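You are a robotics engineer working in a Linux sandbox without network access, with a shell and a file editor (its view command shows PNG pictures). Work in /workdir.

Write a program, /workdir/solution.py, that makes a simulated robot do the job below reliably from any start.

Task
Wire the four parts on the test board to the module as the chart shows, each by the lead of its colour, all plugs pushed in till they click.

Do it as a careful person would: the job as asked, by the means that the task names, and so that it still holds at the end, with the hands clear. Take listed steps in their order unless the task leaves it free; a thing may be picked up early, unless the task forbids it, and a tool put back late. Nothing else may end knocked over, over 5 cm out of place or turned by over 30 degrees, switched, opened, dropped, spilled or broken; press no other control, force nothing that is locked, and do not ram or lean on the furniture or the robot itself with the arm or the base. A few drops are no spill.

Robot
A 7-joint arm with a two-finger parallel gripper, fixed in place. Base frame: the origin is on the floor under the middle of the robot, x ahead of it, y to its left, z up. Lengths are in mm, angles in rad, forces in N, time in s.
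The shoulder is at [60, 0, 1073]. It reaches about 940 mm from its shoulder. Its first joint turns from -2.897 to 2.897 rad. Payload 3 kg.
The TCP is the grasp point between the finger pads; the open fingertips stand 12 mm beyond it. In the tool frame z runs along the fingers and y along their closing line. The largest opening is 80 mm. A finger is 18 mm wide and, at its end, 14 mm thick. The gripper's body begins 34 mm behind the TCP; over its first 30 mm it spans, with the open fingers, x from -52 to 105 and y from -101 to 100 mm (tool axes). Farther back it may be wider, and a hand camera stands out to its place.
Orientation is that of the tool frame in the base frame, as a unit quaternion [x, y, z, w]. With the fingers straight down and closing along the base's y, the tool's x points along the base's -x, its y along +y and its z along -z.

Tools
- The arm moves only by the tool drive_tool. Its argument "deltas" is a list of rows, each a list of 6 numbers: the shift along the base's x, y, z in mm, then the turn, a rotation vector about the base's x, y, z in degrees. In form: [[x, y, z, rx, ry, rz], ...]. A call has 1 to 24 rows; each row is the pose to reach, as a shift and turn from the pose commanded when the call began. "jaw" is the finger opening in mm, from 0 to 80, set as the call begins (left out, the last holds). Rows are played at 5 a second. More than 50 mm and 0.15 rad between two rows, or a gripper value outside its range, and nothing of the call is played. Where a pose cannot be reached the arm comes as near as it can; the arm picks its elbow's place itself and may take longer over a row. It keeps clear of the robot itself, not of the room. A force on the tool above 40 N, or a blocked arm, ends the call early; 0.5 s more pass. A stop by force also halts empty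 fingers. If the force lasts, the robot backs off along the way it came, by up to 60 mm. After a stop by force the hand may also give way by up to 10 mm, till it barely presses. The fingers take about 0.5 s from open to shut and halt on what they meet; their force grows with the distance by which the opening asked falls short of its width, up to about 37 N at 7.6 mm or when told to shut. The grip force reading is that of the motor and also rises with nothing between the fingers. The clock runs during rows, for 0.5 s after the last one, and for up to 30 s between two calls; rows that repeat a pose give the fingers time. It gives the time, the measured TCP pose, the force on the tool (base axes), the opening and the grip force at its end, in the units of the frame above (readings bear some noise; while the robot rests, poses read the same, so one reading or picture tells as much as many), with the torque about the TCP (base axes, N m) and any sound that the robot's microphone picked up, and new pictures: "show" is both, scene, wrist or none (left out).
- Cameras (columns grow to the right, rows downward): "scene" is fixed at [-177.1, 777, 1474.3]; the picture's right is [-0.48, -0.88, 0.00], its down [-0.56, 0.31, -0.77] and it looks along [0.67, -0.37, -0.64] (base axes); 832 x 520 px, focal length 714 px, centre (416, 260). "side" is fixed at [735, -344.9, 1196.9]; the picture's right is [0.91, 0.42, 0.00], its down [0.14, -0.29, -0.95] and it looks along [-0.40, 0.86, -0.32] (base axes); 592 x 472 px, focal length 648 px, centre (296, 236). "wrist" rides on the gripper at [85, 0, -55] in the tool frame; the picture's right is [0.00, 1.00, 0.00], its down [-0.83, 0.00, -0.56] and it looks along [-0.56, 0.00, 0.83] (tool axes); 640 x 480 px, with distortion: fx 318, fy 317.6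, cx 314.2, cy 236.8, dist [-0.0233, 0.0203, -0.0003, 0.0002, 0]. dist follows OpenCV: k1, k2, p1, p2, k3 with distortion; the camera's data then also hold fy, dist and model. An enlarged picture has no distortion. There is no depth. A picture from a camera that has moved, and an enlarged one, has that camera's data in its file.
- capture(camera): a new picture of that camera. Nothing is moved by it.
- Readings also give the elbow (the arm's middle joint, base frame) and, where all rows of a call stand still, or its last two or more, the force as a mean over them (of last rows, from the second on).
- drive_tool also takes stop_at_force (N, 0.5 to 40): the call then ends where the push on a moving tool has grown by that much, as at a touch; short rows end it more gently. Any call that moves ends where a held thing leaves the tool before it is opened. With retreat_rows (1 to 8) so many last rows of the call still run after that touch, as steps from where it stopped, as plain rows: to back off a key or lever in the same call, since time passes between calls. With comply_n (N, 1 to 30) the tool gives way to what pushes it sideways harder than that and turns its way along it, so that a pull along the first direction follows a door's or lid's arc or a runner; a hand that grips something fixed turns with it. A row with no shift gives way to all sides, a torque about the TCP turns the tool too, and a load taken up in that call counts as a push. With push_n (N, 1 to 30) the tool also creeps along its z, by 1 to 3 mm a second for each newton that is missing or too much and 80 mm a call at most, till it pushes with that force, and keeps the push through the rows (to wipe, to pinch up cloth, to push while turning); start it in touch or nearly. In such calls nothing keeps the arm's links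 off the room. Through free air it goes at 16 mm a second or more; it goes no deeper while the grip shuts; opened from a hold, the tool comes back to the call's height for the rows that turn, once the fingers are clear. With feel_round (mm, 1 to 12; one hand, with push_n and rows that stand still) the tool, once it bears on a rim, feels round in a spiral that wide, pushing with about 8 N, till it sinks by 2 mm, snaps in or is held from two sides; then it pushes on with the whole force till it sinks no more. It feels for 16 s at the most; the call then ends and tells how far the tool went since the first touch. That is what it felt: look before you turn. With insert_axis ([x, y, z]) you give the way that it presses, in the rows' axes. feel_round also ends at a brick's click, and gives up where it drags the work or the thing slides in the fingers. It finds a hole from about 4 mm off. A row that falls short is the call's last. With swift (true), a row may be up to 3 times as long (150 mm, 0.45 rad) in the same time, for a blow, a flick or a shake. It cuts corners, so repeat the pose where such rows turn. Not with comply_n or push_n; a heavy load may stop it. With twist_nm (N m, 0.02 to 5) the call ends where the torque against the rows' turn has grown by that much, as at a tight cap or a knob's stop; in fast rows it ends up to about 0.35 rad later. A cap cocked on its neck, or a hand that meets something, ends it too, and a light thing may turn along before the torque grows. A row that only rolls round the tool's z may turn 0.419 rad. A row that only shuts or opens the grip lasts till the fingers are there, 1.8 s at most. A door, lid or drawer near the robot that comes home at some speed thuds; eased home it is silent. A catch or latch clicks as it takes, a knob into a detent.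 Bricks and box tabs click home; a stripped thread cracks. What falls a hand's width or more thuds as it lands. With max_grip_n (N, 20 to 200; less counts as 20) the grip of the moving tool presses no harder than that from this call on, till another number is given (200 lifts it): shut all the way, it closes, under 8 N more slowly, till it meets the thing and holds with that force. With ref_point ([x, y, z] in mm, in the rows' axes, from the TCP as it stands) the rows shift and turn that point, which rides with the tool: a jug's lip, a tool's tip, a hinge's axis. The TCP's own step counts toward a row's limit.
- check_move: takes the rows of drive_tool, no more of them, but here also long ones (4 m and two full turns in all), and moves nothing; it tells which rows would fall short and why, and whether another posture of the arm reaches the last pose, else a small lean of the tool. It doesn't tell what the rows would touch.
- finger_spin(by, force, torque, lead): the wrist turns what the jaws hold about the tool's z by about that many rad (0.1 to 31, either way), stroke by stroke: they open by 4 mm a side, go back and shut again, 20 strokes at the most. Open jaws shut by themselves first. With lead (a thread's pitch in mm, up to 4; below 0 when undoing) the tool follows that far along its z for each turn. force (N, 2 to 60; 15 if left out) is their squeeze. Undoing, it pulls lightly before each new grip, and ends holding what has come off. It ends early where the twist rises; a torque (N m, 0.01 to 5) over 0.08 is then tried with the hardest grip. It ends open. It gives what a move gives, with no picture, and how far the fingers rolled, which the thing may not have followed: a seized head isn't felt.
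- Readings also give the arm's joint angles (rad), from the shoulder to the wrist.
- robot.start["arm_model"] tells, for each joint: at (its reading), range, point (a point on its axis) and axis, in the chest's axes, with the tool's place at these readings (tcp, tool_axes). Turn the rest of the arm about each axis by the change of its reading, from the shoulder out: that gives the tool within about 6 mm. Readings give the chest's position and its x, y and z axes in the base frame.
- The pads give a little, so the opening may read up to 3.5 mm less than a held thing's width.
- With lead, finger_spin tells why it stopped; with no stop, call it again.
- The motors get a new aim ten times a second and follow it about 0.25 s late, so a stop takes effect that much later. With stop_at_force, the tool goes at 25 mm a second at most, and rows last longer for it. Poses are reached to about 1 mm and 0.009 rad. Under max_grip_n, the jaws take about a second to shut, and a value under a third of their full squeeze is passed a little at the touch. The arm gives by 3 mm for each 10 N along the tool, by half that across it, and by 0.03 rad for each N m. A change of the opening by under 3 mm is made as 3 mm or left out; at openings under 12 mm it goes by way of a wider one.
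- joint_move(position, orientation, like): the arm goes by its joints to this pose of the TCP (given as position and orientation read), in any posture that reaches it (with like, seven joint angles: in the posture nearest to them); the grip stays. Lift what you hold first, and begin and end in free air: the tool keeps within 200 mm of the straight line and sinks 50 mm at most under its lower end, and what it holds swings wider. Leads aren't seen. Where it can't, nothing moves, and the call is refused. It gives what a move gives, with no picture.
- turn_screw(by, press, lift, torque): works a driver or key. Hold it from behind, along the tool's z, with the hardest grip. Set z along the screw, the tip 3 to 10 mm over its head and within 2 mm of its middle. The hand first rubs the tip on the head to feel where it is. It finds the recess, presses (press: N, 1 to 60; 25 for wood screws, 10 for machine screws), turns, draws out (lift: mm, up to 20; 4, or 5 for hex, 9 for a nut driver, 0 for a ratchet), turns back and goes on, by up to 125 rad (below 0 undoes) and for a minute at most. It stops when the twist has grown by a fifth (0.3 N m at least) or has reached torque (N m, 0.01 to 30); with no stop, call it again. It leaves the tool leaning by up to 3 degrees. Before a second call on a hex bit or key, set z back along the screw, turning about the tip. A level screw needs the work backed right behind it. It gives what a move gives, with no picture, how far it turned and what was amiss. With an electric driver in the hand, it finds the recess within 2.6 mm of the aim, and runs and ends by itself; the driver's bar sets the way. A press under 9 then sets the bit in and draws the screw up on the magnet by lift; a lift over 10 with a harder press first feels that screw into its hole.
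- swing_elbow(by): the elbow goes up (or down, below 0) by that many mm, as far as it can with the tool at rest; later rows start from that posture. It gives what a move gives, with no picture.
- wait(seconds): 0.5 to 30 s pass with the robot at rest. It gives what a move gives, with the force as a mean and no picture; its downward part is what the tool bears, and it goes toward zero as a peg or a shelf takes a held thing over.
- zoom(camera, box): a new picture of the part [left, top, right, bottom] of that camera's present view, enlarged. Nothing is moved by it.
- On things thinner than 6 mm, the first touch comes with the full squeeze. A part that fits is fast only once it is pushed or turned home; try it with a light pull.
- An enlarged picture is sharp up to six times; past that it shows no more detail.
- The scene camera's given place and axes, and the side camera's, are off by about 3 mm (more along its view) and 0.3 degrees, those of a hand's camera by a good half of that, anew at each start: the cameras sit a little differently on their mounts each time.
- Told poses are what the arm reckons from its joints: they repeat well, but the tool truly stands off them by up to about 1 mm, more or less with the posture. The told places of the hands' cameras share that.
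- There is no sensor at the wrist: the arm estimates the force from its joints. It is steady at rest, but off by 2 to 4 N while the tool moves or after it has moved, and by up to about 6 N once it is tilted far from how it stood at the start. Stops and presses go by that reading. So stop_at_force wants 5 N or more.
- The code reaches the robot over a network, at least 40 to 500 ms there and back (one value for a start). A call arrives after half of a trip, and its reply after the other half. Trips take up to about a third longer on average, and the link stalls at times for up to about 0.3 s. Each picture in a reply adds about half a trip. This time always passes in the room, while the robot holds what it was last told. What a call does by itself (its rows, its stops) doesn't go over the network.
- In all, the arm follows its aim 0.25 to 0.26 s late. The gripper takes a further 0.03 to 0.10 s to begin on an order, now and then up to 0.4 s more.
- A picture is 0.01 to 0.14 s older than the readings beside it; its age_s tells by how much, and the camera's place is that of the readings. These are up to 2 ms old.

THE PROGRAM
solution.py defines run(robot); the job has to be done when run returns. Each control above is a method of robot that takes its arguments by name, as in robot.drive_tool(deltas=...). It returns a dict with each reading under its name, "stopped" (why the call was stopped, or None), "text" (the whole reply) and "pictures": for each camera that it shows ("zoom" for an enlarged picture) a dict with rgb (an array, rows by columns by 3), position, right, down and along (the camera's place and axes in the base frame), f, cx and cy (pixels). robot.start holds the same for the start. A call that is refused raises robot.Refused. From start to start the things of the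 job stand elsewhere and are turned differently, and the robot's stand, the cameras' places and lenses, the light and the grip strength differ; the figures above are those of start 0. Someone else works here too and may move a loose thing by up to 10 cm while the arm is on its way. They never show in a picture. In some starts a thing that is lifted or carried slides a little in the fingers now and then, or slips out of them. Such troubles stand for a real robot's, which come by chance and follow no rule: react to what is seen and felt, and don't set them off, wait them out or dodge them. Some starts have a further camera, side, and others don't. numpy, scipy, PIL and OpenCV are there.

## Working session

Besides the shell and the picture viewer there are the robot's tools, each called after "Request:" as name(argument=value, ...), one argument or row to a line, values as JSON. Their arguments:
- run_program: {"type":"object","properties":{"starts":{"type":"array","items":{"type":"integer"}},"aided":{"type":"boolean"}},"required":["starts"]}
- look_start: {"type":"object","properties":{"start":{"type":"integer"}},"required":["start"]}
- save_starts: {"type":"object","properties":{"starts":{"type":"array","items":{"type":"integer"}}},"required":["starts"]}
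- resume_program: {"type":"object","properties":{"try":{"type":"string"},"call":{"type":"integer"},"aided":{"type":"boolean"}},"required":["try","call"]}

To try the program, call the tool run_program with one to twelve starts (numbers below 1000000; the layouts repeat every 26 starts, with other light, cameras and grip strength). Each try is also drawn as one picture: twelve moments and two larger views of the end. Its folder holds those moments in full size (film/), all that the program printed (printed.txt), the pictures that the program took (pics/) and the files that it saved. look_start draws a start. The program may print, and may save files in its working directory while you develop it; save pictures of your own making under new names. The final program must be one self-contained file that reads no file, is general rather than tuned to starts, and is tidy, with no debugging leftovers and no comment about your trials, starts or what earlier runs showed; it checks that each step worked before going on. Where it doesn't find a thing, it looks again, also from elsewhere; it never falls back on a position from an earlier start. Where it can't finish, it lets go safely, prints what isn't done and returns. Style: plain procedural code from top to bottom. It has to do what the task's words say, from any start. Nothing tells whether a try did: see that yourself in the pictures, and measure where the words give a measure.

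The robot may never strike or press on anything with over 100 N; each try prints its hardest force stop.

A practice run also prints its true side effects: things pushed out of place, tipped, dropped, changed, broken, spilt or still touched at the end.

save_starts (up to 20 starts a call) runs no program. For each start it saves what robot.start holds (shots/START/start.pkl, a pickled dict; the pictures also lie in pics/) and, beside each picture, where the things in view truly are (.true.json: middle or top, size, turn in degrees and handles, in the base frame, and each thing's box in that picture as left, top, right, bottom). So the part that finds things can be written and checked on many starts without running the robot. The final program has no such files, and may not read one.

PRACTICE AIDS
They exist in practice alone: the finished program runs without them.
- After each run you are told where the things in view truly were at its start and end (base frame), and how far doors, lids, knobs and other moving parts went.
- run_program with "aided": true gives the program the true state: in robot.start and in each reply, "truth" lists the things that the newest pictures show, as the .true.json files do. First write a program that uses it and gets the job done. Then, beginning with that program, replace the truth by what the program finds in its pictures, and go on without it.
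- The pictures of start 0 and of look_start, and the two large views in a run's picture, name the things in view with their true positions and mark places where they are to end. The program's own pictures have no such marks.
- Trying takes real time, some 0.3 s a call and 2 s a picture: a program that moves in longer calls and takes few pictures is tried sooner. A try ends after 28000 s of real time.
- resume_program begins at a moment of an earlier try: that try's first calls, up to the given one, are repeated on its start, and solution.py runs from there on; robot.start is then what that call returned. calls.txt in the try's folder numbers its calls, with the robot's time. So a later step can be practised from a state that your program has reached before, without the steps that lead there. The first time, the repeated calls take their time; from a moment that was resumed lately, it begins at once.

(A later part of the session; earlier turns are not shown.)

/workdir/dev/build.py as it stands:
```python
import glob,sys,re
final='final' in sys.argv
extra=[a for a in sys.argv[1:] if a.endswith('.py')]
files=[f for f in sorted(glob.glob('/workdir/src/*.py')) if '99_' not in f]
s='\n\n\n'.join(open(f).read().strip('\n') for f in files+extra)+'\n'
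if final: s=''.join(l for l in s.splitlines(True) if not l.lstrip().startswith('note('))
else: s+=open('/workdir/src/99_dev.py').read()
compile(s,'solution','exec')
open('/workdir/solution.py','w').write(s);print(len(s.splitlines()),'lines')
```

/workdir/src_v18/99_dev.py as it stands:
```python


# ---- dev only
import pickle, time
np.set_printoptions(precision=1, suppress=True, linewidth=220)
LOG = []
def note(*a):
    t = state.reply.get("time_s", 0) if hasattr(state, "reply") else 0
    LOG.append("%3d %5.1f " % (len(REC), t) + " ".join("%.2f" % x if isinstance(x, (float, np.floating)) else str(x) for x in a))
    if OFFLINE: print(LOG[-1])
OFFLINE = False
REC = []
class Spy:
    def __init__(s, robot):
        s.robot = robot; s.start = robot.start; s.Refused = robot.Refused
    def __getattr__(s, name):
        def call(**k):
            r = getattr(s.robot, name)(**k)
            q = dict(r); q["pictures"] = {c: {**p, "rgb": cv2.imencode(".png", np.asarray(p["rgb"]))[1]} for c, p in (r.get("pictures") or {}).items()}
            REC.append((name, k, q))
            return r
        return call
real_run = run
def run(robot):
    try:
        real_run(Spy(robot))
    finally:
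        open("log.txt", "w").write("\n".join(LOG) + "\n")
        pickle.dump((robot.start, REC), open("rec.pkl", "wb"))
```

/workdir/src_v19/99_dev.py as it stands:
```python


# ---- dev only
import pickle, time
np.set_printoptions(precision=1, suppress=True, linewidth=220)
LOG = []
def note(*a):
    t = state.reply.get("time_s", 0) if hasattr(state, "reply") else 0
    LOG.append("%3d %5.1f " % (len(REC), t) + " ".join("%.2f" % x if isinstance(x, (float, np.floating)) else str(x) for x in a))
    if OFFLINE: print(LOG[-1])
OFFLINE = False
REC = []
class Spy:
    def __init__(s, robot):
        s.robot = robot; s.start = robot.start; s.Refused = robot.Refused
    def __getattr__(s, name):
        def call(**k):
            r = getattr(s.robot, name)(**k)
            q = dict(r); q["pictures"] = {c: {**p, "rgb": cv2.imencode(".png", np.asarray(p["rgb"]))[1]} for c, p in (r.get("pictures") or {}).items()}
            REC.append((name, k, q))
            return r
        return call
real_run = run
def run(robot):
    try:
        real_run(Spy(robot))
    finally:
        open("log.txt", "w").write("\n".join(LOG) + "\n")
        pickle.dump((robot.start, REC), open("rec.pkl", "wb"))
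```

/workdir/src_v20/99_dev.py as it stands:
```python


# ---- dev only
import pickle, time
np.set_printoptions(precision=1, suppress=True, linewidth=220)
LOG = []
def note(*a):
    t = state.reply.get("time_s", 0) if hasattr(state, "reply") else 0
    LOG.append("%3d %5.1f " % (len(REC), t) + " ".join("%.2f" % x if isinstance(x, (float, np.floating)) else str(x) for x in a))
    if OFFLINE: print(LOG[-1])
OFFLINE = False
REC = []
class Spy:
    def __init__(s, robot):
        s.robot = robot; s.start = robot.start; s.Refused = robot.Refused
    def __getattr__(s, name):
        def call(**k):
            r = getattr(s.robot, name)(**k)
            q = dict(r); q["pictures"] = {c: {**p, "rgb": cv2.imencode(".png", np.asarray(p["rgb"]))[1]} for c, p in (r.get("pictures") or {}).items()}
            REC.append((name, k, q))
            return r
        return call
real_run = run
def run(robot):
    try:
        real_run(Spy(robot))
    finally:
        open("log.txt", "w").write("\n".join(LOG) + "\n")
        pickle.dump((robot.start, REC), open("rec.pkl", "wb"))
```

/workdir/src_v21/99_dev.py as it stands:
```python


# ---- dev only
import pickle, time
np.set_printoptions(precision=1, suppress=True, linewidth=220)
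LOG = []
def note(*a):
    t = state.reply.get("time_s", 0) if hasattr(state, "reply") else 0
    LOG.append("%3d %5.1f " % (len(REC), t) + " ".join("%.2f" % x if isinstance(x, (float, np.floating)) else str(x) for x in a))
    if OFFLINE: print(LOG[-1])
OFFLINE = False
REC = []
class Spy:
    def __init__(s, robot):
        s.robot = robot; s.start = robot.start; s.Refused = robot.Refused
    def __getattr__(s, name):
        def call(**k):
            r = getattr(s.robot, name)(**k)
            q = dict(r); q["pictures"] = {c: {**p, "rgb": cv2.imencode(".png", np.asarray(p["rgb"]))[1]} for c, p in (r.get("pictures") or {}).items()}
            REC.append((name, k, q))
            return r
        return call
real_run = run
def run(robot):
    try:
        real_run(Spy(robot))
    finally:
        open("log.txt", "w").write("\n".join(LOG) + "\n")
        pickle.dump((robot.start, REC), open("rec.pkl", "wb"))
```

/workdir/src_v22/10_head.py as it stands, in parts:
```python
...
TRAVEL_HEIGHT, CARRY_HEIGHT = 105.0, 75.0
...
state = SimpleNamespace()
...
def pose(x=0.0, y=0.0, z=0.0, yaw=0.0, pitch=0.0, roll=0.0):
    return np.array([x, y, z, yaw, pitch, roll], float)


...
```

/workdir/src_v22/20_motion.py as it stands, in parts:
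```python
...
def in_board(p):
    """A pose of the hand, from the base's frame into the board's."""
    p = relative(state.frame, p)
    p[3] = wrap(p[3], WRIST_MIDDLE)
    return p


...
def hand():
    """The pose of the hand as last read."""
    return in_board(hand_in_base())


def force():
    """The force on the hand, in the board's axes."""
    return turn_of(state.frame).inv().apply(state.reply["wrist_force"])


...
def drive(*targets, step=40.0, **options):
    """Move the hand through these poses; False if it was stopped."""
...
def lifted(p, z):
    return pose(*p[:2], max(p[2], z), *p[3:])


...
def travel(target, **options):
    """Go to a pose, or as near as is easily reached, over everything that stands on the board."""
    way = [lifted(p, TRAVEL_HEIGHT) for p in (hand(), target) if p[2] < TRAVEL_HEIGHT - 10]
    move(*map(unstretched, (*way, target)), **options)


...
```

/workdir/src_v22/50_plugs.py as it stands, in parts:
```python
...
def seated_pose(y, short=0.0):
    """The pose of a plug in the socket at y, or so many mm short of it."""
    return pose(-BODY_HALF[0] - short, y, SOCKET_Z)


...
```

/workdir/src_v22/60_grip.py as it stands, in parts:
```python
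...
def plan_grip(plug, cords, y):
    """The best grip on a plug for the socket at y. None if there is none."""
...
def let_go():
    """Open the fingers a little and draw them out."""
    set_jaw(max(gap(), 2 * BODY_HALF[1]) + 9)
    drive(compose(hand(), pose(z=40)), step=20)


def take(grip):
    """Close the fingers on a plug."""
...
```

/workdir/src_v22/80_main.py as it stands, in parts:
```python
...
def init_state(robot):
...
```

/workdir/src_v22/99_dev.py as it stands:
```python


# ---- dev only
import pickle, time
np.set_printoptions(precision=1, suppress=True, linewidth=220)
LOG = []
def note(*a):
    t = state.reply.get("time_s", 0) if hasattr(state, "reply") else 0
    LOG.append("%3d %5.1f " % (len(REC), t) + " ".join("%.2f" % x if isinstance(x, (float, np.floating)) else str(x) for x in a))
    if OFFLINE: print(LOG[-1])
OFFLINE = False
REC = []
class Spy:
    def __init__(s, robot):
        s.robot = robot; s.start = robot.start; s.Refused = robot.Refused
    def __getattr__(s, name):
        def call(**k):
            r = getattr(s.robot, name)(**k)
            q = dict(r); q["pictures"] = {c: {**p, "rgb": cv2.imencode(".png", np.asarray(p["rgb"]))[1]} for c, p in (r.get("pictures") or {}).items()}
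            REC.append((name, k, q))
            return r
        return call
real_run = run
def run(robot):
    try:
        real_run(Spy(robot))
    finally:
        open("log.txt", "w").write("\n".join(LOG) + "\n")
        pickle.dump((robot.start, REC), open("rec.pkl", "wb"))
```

```bash
cd /workdir && ls runs/075_start229 runs/075_start229/film; ls runs/075_start229/pics | tail -30; tail -75 runs/075_start229/calls.txt | cut -c1-220
```

```text
runs/075_start229:
calls.txt
film
film.png
pics
printed.txt
solution.py

runs/075_start229/film:
00_0s.png
01_25s.png
02_50s.png
03_76s.png
04_100s.png
05_127s.png
06_161s.png
07_202s.png
08_256s.png
09_319s.png
10_396s.png
11_483s.png
344_zoom.json
344_zoom.png
346_zoom.json
346_zoom.png
349_zoom.json
349_zoom.png
351_zoom.json
351_zoom.png
353_wrist.json
353_wrist.png
355_zoom.json
355_zoom.png
357_zoom.json
357_zoom.png
372_zoom.json
372_zoom.png
374_zoom.json
374_zoom.png
376_zoom.json
376_zoom.png
378_zoom.json
378_zoom.png
380_zoom.json
380_zoom.png
382_zoom.json
382_zoom.png
384_zoom.json
384_zoom.png
386_zoom.json
386_zoom.png
270 397.6 s drive_tool
271 400.2 s drive_tool
272 401.6 s drive_tool
273 403.2 s drive_tool
274 407.5 s drive_tool
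275 407.6 s zoom
276 408.7 s drive_tool
277 410.7 s drive_tool
278 412.1 s drive_tool
279 413.4 s drive_tool
280 414.6 s drive_tool
281 415.6 s drive_tool
282 417.0 s drive_tool
283 418.4 s drive_tool
284 420.8 s drive_tool
285 422.7 s joint_move
286 425.4 s drive_tool
287 425.5 s zoom
288 427.1 s drive_tool
289 427.2 s zoom
290 428.6 s drive_tool
291 428.7 s zoom
292 430.0 s drive_tool
293 430.1 s zoom
294 431.2 s drive_tool
295 431.3 s zoom
296 432.6 s drive_tool
297 432.7 s zoom
298 434.0 s drive_tool
299 434.1 s zoom
300 435.2 s drive_tool
301 435.3 s zoom
302 436.6 s drive_tool
303 436.7 s zoom
304 438.2 s drive_tool
305 438.3 s zoom
306 439.8 s drive_tool
307 439.9 s zoom
308 441.3 s drive_tool
309 441.4 s zoom
310 444.3 s drive_tool
311 444.4 s capture
312 446.8 s drive_tool
313 446.9 s zoom
314 448.4 s drive_tool
315 448.4 s zoom
316 450.9 s check_move
317 452.1 s drive_tool
318 454.4 s drive_tool
319 455.8 s drive_tool
320 457.4 s drive_tool
321 458.8 s drive_tool
322 460.2 s drive_tool
323 461.2 s drive_tool
324 462.1 s drive_tool
325 463.5 s drive_tool
326 464.9 s drive_tool
327 467.2 s drive_tool
328 469.8 s drive_tool
329 469.9 s zoom
330 471.3 s drive_tool
331 471.4 s zoom
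332 472.9 s drive_tool
333 473.0 s zoom
334 474.2 s drive_tool
335 474.3 s zoom
336 475.6 s drive_tool
337 475.7 s zoom
338 476.9 s drive_tool
339 477.0 s zoom
340 478.5 s drive_tool
341 478.6 s zoom
342 480.1 s drive_tool
343 480.2 s zoom
344 483.1 s drive_tool
```

View /workdir/runs/075_start229/film.png

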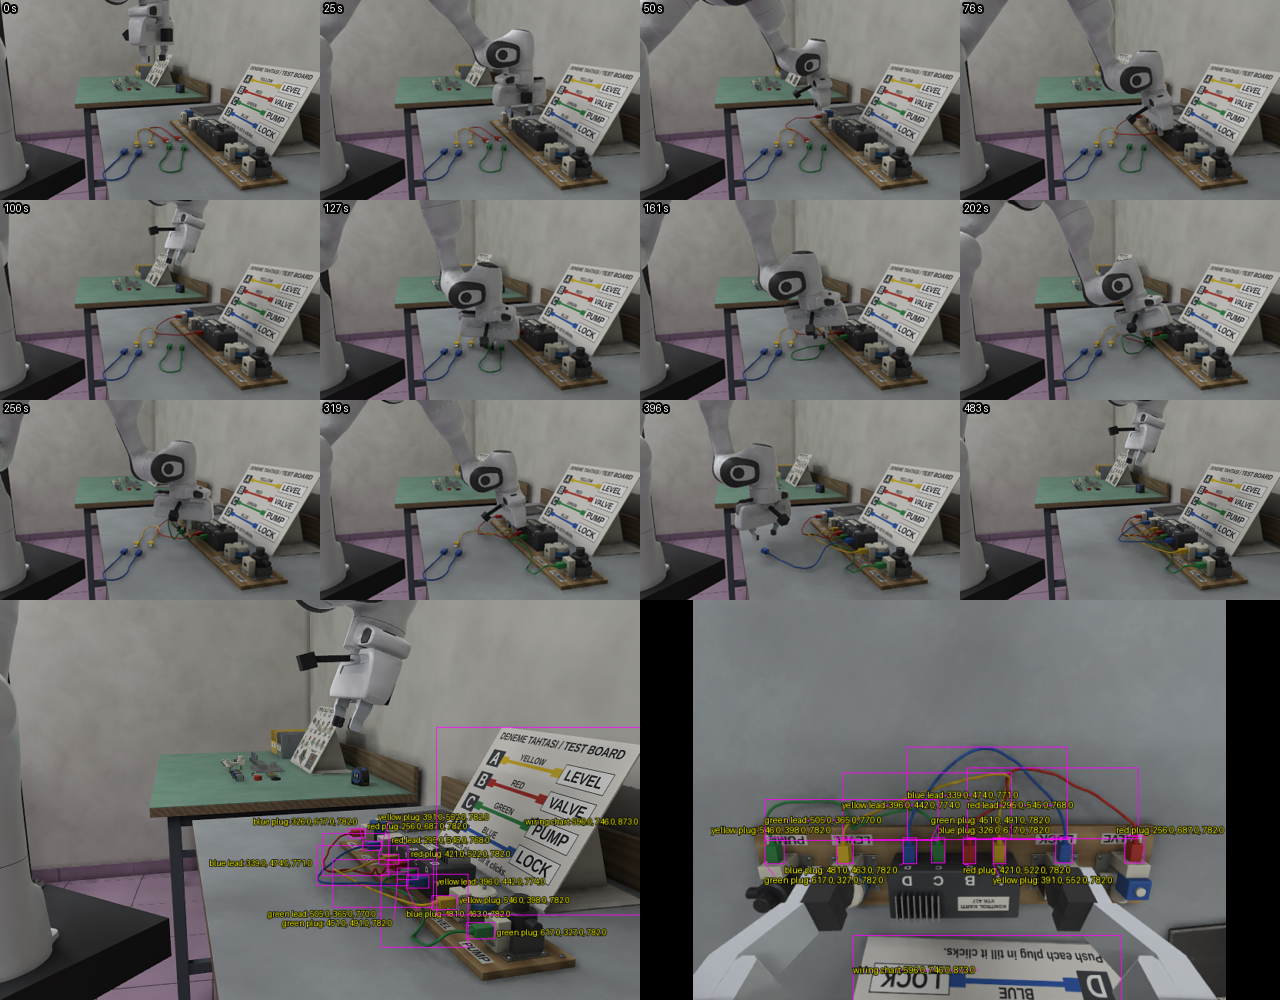

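```bash
cd /workdir && ls runs/075_start229/pics | grep png | tail -26 | tr '\n' ' '; python3 - <<'E'
import cv2,numpy as np,glob
d='runs/075_start229/pics/'
fs=sorted(glob.glob(d+'*_zoom.png'))
last=fs[-8:]
before=fs[-22:-10]
sel=[before[3],last[2],last[3],last[4]]
print(sel)
ims=[cv2.resize(cv2.imread(f),(600,600)) for f in sel]
cv2.imwrite('dev/c229.png',np.vstack([np.hstack(ims[:2]),np.hstack(ims[2:])]))
E
```

```text
305_zoom.png 308_zoom.png 315_zoom.png 328_zoom.png 330_zoom.png 332_zoom.png 334_zoom.png 336_zoom.png 338_zoom.png 340_zoom.png 342_zoom.png 344_zoom.png 346_zoom.png 349_zoom.png 351_zoom.png 353_wrist.png 355_zoom.png 357_zoom.png 372_zoom.png 374_zoom.png 376_zoom.png 378_zoom.png 380_zoom.png 382_zoom.png 384_zoom.png 386_zoom.png ['runs/075_start229/pics/334_zoom.png', 'runs/075_start229/pics/376_zoom.png', 'runs/075_start229/pics/378_zoom.png', 'runs/075_start229/pics/380_zoom.png']
```

View /workdir/dev/c229.png

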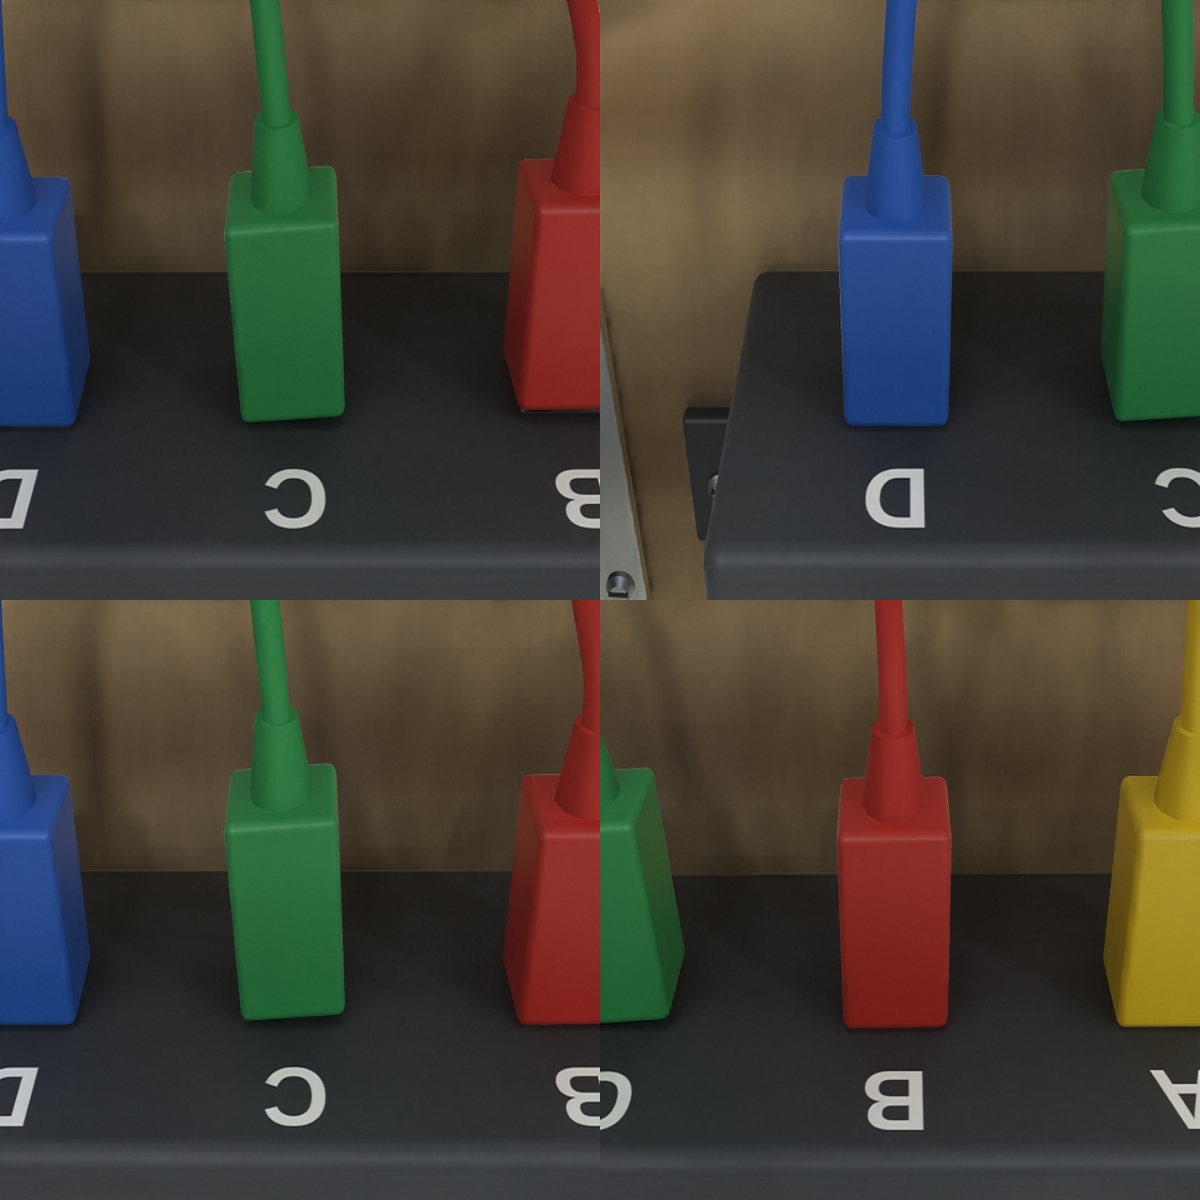

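```bash
cd /workdir && grep -n "^def " src/20_motion.py src/60_grip.py && sed -n '/^def take/,/^def lift/p' src/60_grip.py && sed -n '/^def plan_grip/,/^def [a-z_]*(/p' src/60_grip.py && sed -n '/^def drive/,/^def travel/p' src/20_motion.py && sed -n '/^def cords_round/,/^def [a-z_]*(/p' src/60_grip.py
```

```text
src/20_motion.py:3:def in_board(p):
src/20_motion.py:10:def hand_in_base():
src/20_motion.py:14:def hand():
src/20_motion.py:19:def force():
src/20_motion.py:24:def gap():
src/20_motion.py:28:def rows_through(path):
src/20_motion.py:37:def fell_short():
src/20_motion.py:41:def play(path, **options):
src/20_motion.py:58:def drive(*targets, step=40.0, **options):
src/20_motion.py:77:def move(*targets, **options):
src/20_motion.py:86:def feel_to(target):
src/20_motion.py:100:def set_jaw(opening):
src/20_motion.py:104:def lifted(p, z):
src/20_motion.py:108:def arm_for(p):
src/20_motion.py:113:def unstretched(p):
src/20_motion.py:119:def travel(target, **options):
src/20_motion.py:125:def return_to(spot):
src/20_motion.py:140:def reachable(*targets):
src/20_motion.py:147:def mount_camera(picture):
src/20_motion.py:153:def hand_view(picture):
src/20_motion.py:162:def look(point=None, width=320):
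src/20_motion.py:173:def calibrate_camera(views, opening):
src/60_grip.py:17:def clearance(p, opening):
src/60_grip.py:29:def hand_for(plug, held):
src/60_grip.py:36:def can_insert(held, y, margin=0.4):
src/60_grip.py:43:def cords_round(job, views):
src/60_grip.py:66:def overhang(job, views):
src/60_grip.py:75:def pinches(plug, along, yaw, pitch, roll, quarter):
src/60_grip.py:94:def rolling_grips(plug):
src/60_grip.py:112:def ways_to_grip(plug):
src/60_grip.py:122:def in_the_way(cords, path, opening):
src/60_grip.py:129:def tried_before(p):
src/60_grip.py:134:def plan_grip(plug, cords, y):
src/60_grip.py:155:def clutter(job, spot):
src/60_grip.py:162:def bad_place(job, spot):
src/60_grip.py:171:def nudge(job, cords):
src/60_grip.py:211:def holding(held):
src/60_grip.py:216:def let_go():
src/60_grip.py:222:def take(grip):
src/60_grip.py:237:def carry(held, *targets):
src/60_grip.py:242:def lift(plug, grip, back):
src/60_grip.py:254:def lay_down(job, held):
src/60_grip.py:277:def trace_cord(job):
src/60_grip.py:292:def tow(job):
def take(grip):
    """Close the fingers on a plug."""
    first = grip.path[0]
    state.tried.append(first)
    move(compose(first, pose(z=28)), jaw=float(grip.opening))
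    if feel_to(first) > 2.8 or len(grip.path) > 1 and not drive(*grip.path[1:], step=4):
        move(compose(first, pose(z=40)))
        raise Trouble("the fingers did not get down to the plug")
    set_jaw(0)
    if not holding(grip.held):
        let_go()
        raise Trouble("the fingers did not close on the plug's sides")
    state.tried.pop()


def carry(held, *targets):
    if not drive(*targets, step=25) or not holding(held):
        raise Trouble("the plug was lost or held back on the way")


def lift(plug, grip, back):
def plan_grip(plug, cords, y):
    """The best grip on a plug for the socket at y. None if there is none."""
    best, lowest, in_reach = None, np.inf, {}
    for awkwardness, grips in ways_to_grip(plug):
        if awkwardness + 7.5 > lowest:
            break
        for grip in grips:
            first, last = grip.path[0], grip.path[-1]
            crowd = in_the_way(cords, grip.path, grip.opening)
            cost = awkwardness + grip.cost + 6 * np.log1p(crowd / 4) + 8 * tried_before(first)
            cost += 12 * (not can_insert(grip.held, y, 2))
            if cost < lowest and all(clearance(compose(first, pose(z=z)), grip.opening) > 0 for z in (8, 18, 28)):
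                turn = tuple(np.round(first[3:] / 15))
                if turn not in in_reach:
                    in_reach[turn] = reachable(compose(first, pose(z=30)), last)
                if in_reach[turn]:
                    best, lowest, grip.crowd = grip, cost, crowd
                    note("    plan", cost, first, grip.held, len(grip.path), crowd)
    return best


def clutter(job, spot):
def drive(*targets, step=40.0, **options):
    """Move the hand through these poses; False if it was stopped."""
    path = [in_board(state.aim)]
    for target in targets:
        change = target - path[-1]
        count = int(max(np.linalg.norm(change[:3]) / step, np.linalg.norm(change[3:]) / 7.5)) + 1
        path += list(np.linspace(path[-1], target, count + 1)[1:])
    path = path[1:] + path[-1:]
    for last_try in (False, True):
        if all(play(path[i:i + 21], **options) for i in range(0, len(path), 21)):
            return True
        if last_try or not fell_short() or state.reply["joint angles"][3] < STRAIGHT_ELBOW:
            return False
        state.reply = state.robot.swing_elbow(by=200)
        state.aim = hand_in_base()
        note("ELBOW", state.reply["joint angles"], state.reply["elbow"])
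        path = path[np.argmin(np.linalg.norm((path - hand()) * [1, 1, 1, 5, 5, 5], axis=1)):]


def move(*targets, **options):
    """Move the hand through free air. At the edge of its reach it may end a little short."""
    if not drive(*targets, **options):
        if not fell_short():
            raise Trouble("the hand met something on its way")
        if np.linalg.norm((hand() - targets[-1])[:3]) > 20:
            raise Trouble("the hand does not reach that far")


def feel_to(target):
    """Go to a pose, or only till something is touched. Gives the way that is left, in mm."""
    rest = force()
    if not drive(target, step=4, stop_at_force=9):
        # The force reading is rough in motion: go on in small steps and judge each at rest.
        for _ in range(20):
            way = target - hand()
            if np.linalg.norm(way[:3]) < 2 or np.linalg.norm(force() - rest) > 5:
                break
            drive(in_board(state.aim) + way * 2 / np.linalg.norm(way[:3]))
        drive(hand())
    return np.linalg.norm((target - hand())[:3])


def set_jaw(opening):
    play([in_board(state.aim)] * 3, jaw=float(opening))


def lifted(p, z):
    return pose(*p[:2], max(p[2], z), *p[3:])


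def arm_for(p):
    """The line from the shoulder to the wrist, with the hand in this pose."""
    return place(p, WRIST) - unplace(state.frame, np.add(state.reply["chest position"], SHOULDER))


def unstretched(p):
    """A pose, drawn towards the robot as far as it takes to keep the elbow bent."""
    arm = arm_for(p)
    return p - pose(*unit(arm[:2]) * max(np.linalg.norm(arm) + 12 - LONGEST_REACH, 0))


def travel(target, **options):
def cords_round(job, views):
    """Points near the job's plug at which both close views show the core of a cord or of another plug."""
    plug = job.plug
    span = np.arange(-54, 55, 1.5)
    points = grid(plug[0] + span, plug[1] + span, np.arange(2, plug[2] + 22, 1.5))
    x, y, _ = unplace(plug, points).T
    points = points[((np.abs(y) > BODY_HALF[1] + 1) | (x > NOSE_TIP + 2)) & (points[:, 2] > rest_height(points))]
    filled = np.zeros(len(points), bool)
    for name in COLOURS:
        shown, possible = [], []
        for view in views:
            pixels = project(view, points)
            on_plug = np.any([covered(pixels, project(view, place(plug, s))) for s in (1.08 * BODY, SLEEVE)], 0)
            behind = on_plug & (points[:, 2] < plug[2] + BODY_HALF[2])
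            in_core = sample(thickness_map(view, name, plug[:3]), pixels) > 1.0
            shown.append(in_core & ~(on_plug & (name == job.colour)))
            possible.append(shown[-1] | behind)
        filled |= np.all(possible, 0) & np.any(shown, 0)
    from_above = sample(cv2.dilate(any_lead(job.overview), disc(5)), project(job.overview, points), outside=1.0)
    nose = grid(np.arange(BODY_HALF[0], NOSE_TIP, 1.5), np.arange(-4.5, 5, 1.5), np.arange(-3, 4, 1.5))
    return np.vstack([points[filled & (from_above > 0.5)], *(place(other, nose) for other in job.neighbours)])


def overhang(job, views):
```

```bash
cd /workdir && cat > dev/e16.py <<'E'
def run(robot):
    init_state(robot)
    state.frame=np.array([445.2,515.9,740.1,45.,0,0])
    y=-21.
    plug=seated_pose(y)
    grip=plan_grip(plug,np.array([[-200.,0,0]]),y)
    print("grip",grip.path[-1].round(1),grip.opening)
    travel(lifted(grip.path[0],TRAVEL_HEIGHT),jaw=float(grip.opening))
    take(grip)
    robot.wait(seconds=0.5)
    h0=hand();a0=in_board(state.aim);f0=force()
    for d in (0.8,1.6,2.4,3.2,0):
        drive(a0-pose(x=d),step=1)
        print("asked",d,"went",(h0-hand())[0].round(2),"pull",(force()-f0).round(1),"heard",state.reply.get("heard"))
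    let_go()
E
python3 dev/build.py final dev/e16.py
```

```text
1487 lines
```

Request:
resume_program(
  try="075_start229",
  call=344,
)

```text
start 229: the program ran to its end; ended at 499 s after 13 calls; force stops 0; side effects: none; picture: runs/076_start229/film.png
truly, at the start (base frame, mm): red lead middle [236.0, 561.0, 744.0]; red plug middle [338.0, 518.0, 747.0], turned -124.0 degrees; red plug middle [306.0, 479.0, 747.0], turned -127.0 degrees; blue lead middle [295.0, 221.0, 743.0]; blue plug middle [289.0, 330.0, 747.0], turned 16.0 degrees; blue plug middle [241.0, 316.0, 747.0], turned 16.0 degrees; yellow lead middle [203.0, 495.0, 744.0]; yellow plug middle [280.0, 419.0, 747.0], turned -146.0 degrees; yellow plug middle [239.0, 392.0, 747.0], turned -148.0 degrees; green lead middle [407.0, 338.0, 743.0]; green plug middle [396.0, 446.0, 747.0], turned 19.0 degrees; green plug middle [349.0, 430.0, 747.0], turned 19.0 degrees
truly, at the end (base frame, mm): red lead middle [295.0, 545.0, 768.0]; red plug middle [256.0, 687.0, 782.0], turned -44.0 degrees; red plug middle [421.0, 522.0, 782.0], turned -45.0 degrees; blue lead middle [339.0, 475.0, 771.0]; blue plug middle [481.0, 463.0, 782.0], turned -45.0 degrees; blue plug middle [326.0, 617.0, 782.0], turned -45.0 degrees; yellow lead middle [396.0, 442.0, 773.0]; yellow plug middle [391.0, 552.0, 782.0], turned -45.0 degrees; yellow plug middle [546.0, 398.0, 782.0], turned -45.0 degrees; green lead middle [504.0, 366.0, 770.0]; green plug middle [617.0, 327.0, 782.0], turned 135.0 degrees; green plug middle [450.0, 491.0, 782.0], turned -44.0 degrees; wiring chart middle [596.0, 746.0, 873.0], turned -48.0 degrees
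grip [-17.4 -21.   49.9   0.  -10.    0. ] 21.5
asked 0.8 went 0.0 pull [ 3.3 -0.4  0.1] heard None
asked 1.6 went 0.07 pull [6.9 0.8 0.1] heard None
asked 2.4 went 0.07 pull [7.  0.8 0.2] heard None
asked 3.2 went 0.14 pull [9.5 0.6 0.1] heard None
asked 0 went 0.14 pull [1.1 0.1 0.2] heard None
```

```bash
cd /workdir && cp solution_final_v22.py solution.py && md5sum solution.py runs/073_start210/solution.py runs/075_start235/solution.py && python3 -c "import ast;ast.parse(open('solution.py').read())" && head -20 solution.py && tail -22 solution.py && grep -c "Trying again" runs/07[345]_*/printed.txt | grep -v ":0"; cat runs/07[345]_*/printed.txt | sort | uniq -c
```

```text
fbd0b2b5fa13a9556d36c2c3fcaa3c51  solution.py
fbd0b2b5fa13a9556d36c2c3fcaa3c51  runs/073_start210/solution.py
fbd0b2b5fa13a9556d36c2c3fcaa3c51  runs/075_start235/solution.py
"""Wire the four parts on the test board to the module, as the chart shows.

The program locates the board and its sockets and reads the chart. Then, plug by
plug, it looks, grips, measures how the plug sits in the fingers, and pushes it
home till it clicks. At the end it inspects every socket.

Poses are [x, y, z, yaw, pitch, roll] in mm and degrees. Once the board is found
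they are given in its frame: x into the sockets, y to the left along them, z up
from the table top. The x of the hand and of a plug is the way the nose points.
"""
import itertools
from collections import Counter
from types import SimpleNamespace

import cv2
import numpy as np
from scipy.optimize import least_squares
from scipy.spatial.transform import Rotation

HUES = {"red": (0, 15), "green": (132, 38), "blue": (222, 24), "yellow": (52, 11.5)}  # middle, spread


def init_state(robot):
    state.robot, state.reply, state.frame = robot, robot.start, pose()
    state.clicked = state.popped = False
    state.aim, state.gains, state.camera_shift = hand_in_base(), np.ones(3), np.zeros(3)
    state.seated, state.checked, state.lead, state.postures = set(), set(), None, {}
    state.setbacks, state.misses, state.pressed = Counter(), Counter(), Counter()
    state.tried, state.not_found, state.laid = [], [], []


def run(robot):
    init_state(robot)
    mount_camera(robot.start["pictures"]["wrist"])
    try:
        find_board()
        wire(read_chart())
        print("Done: all plugs are in their sockets.")
    except (Trouble, robot.Refused) as trouble:
        print("Not done:", trouble)
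    if state.postures:
        drive(lifted(hand(), TRAVEL_HEIGHT), LOOKOUTS[0], jaw=80.0)
runs/073_start210/printed.txt:1
runs/073_start219/printed.txt:1
runs/074_start223/printed.txt:1
runs/075_start229/printed.txt:5
runs/075_start232/printed.txt:2
runs/075_start235/printed.txt:2
     26 Done: all plugs are in their sockets.
      1 Trying again: the fingers did not close on the plug's sides
      2 Trying again: the fingers did not get down to the plug
      2 Trying again: the green plug is not where it was seen
      1 Trying again: the plug is not seen in the fingers
      6 Trying again: the plug was lost or held back on the way
```

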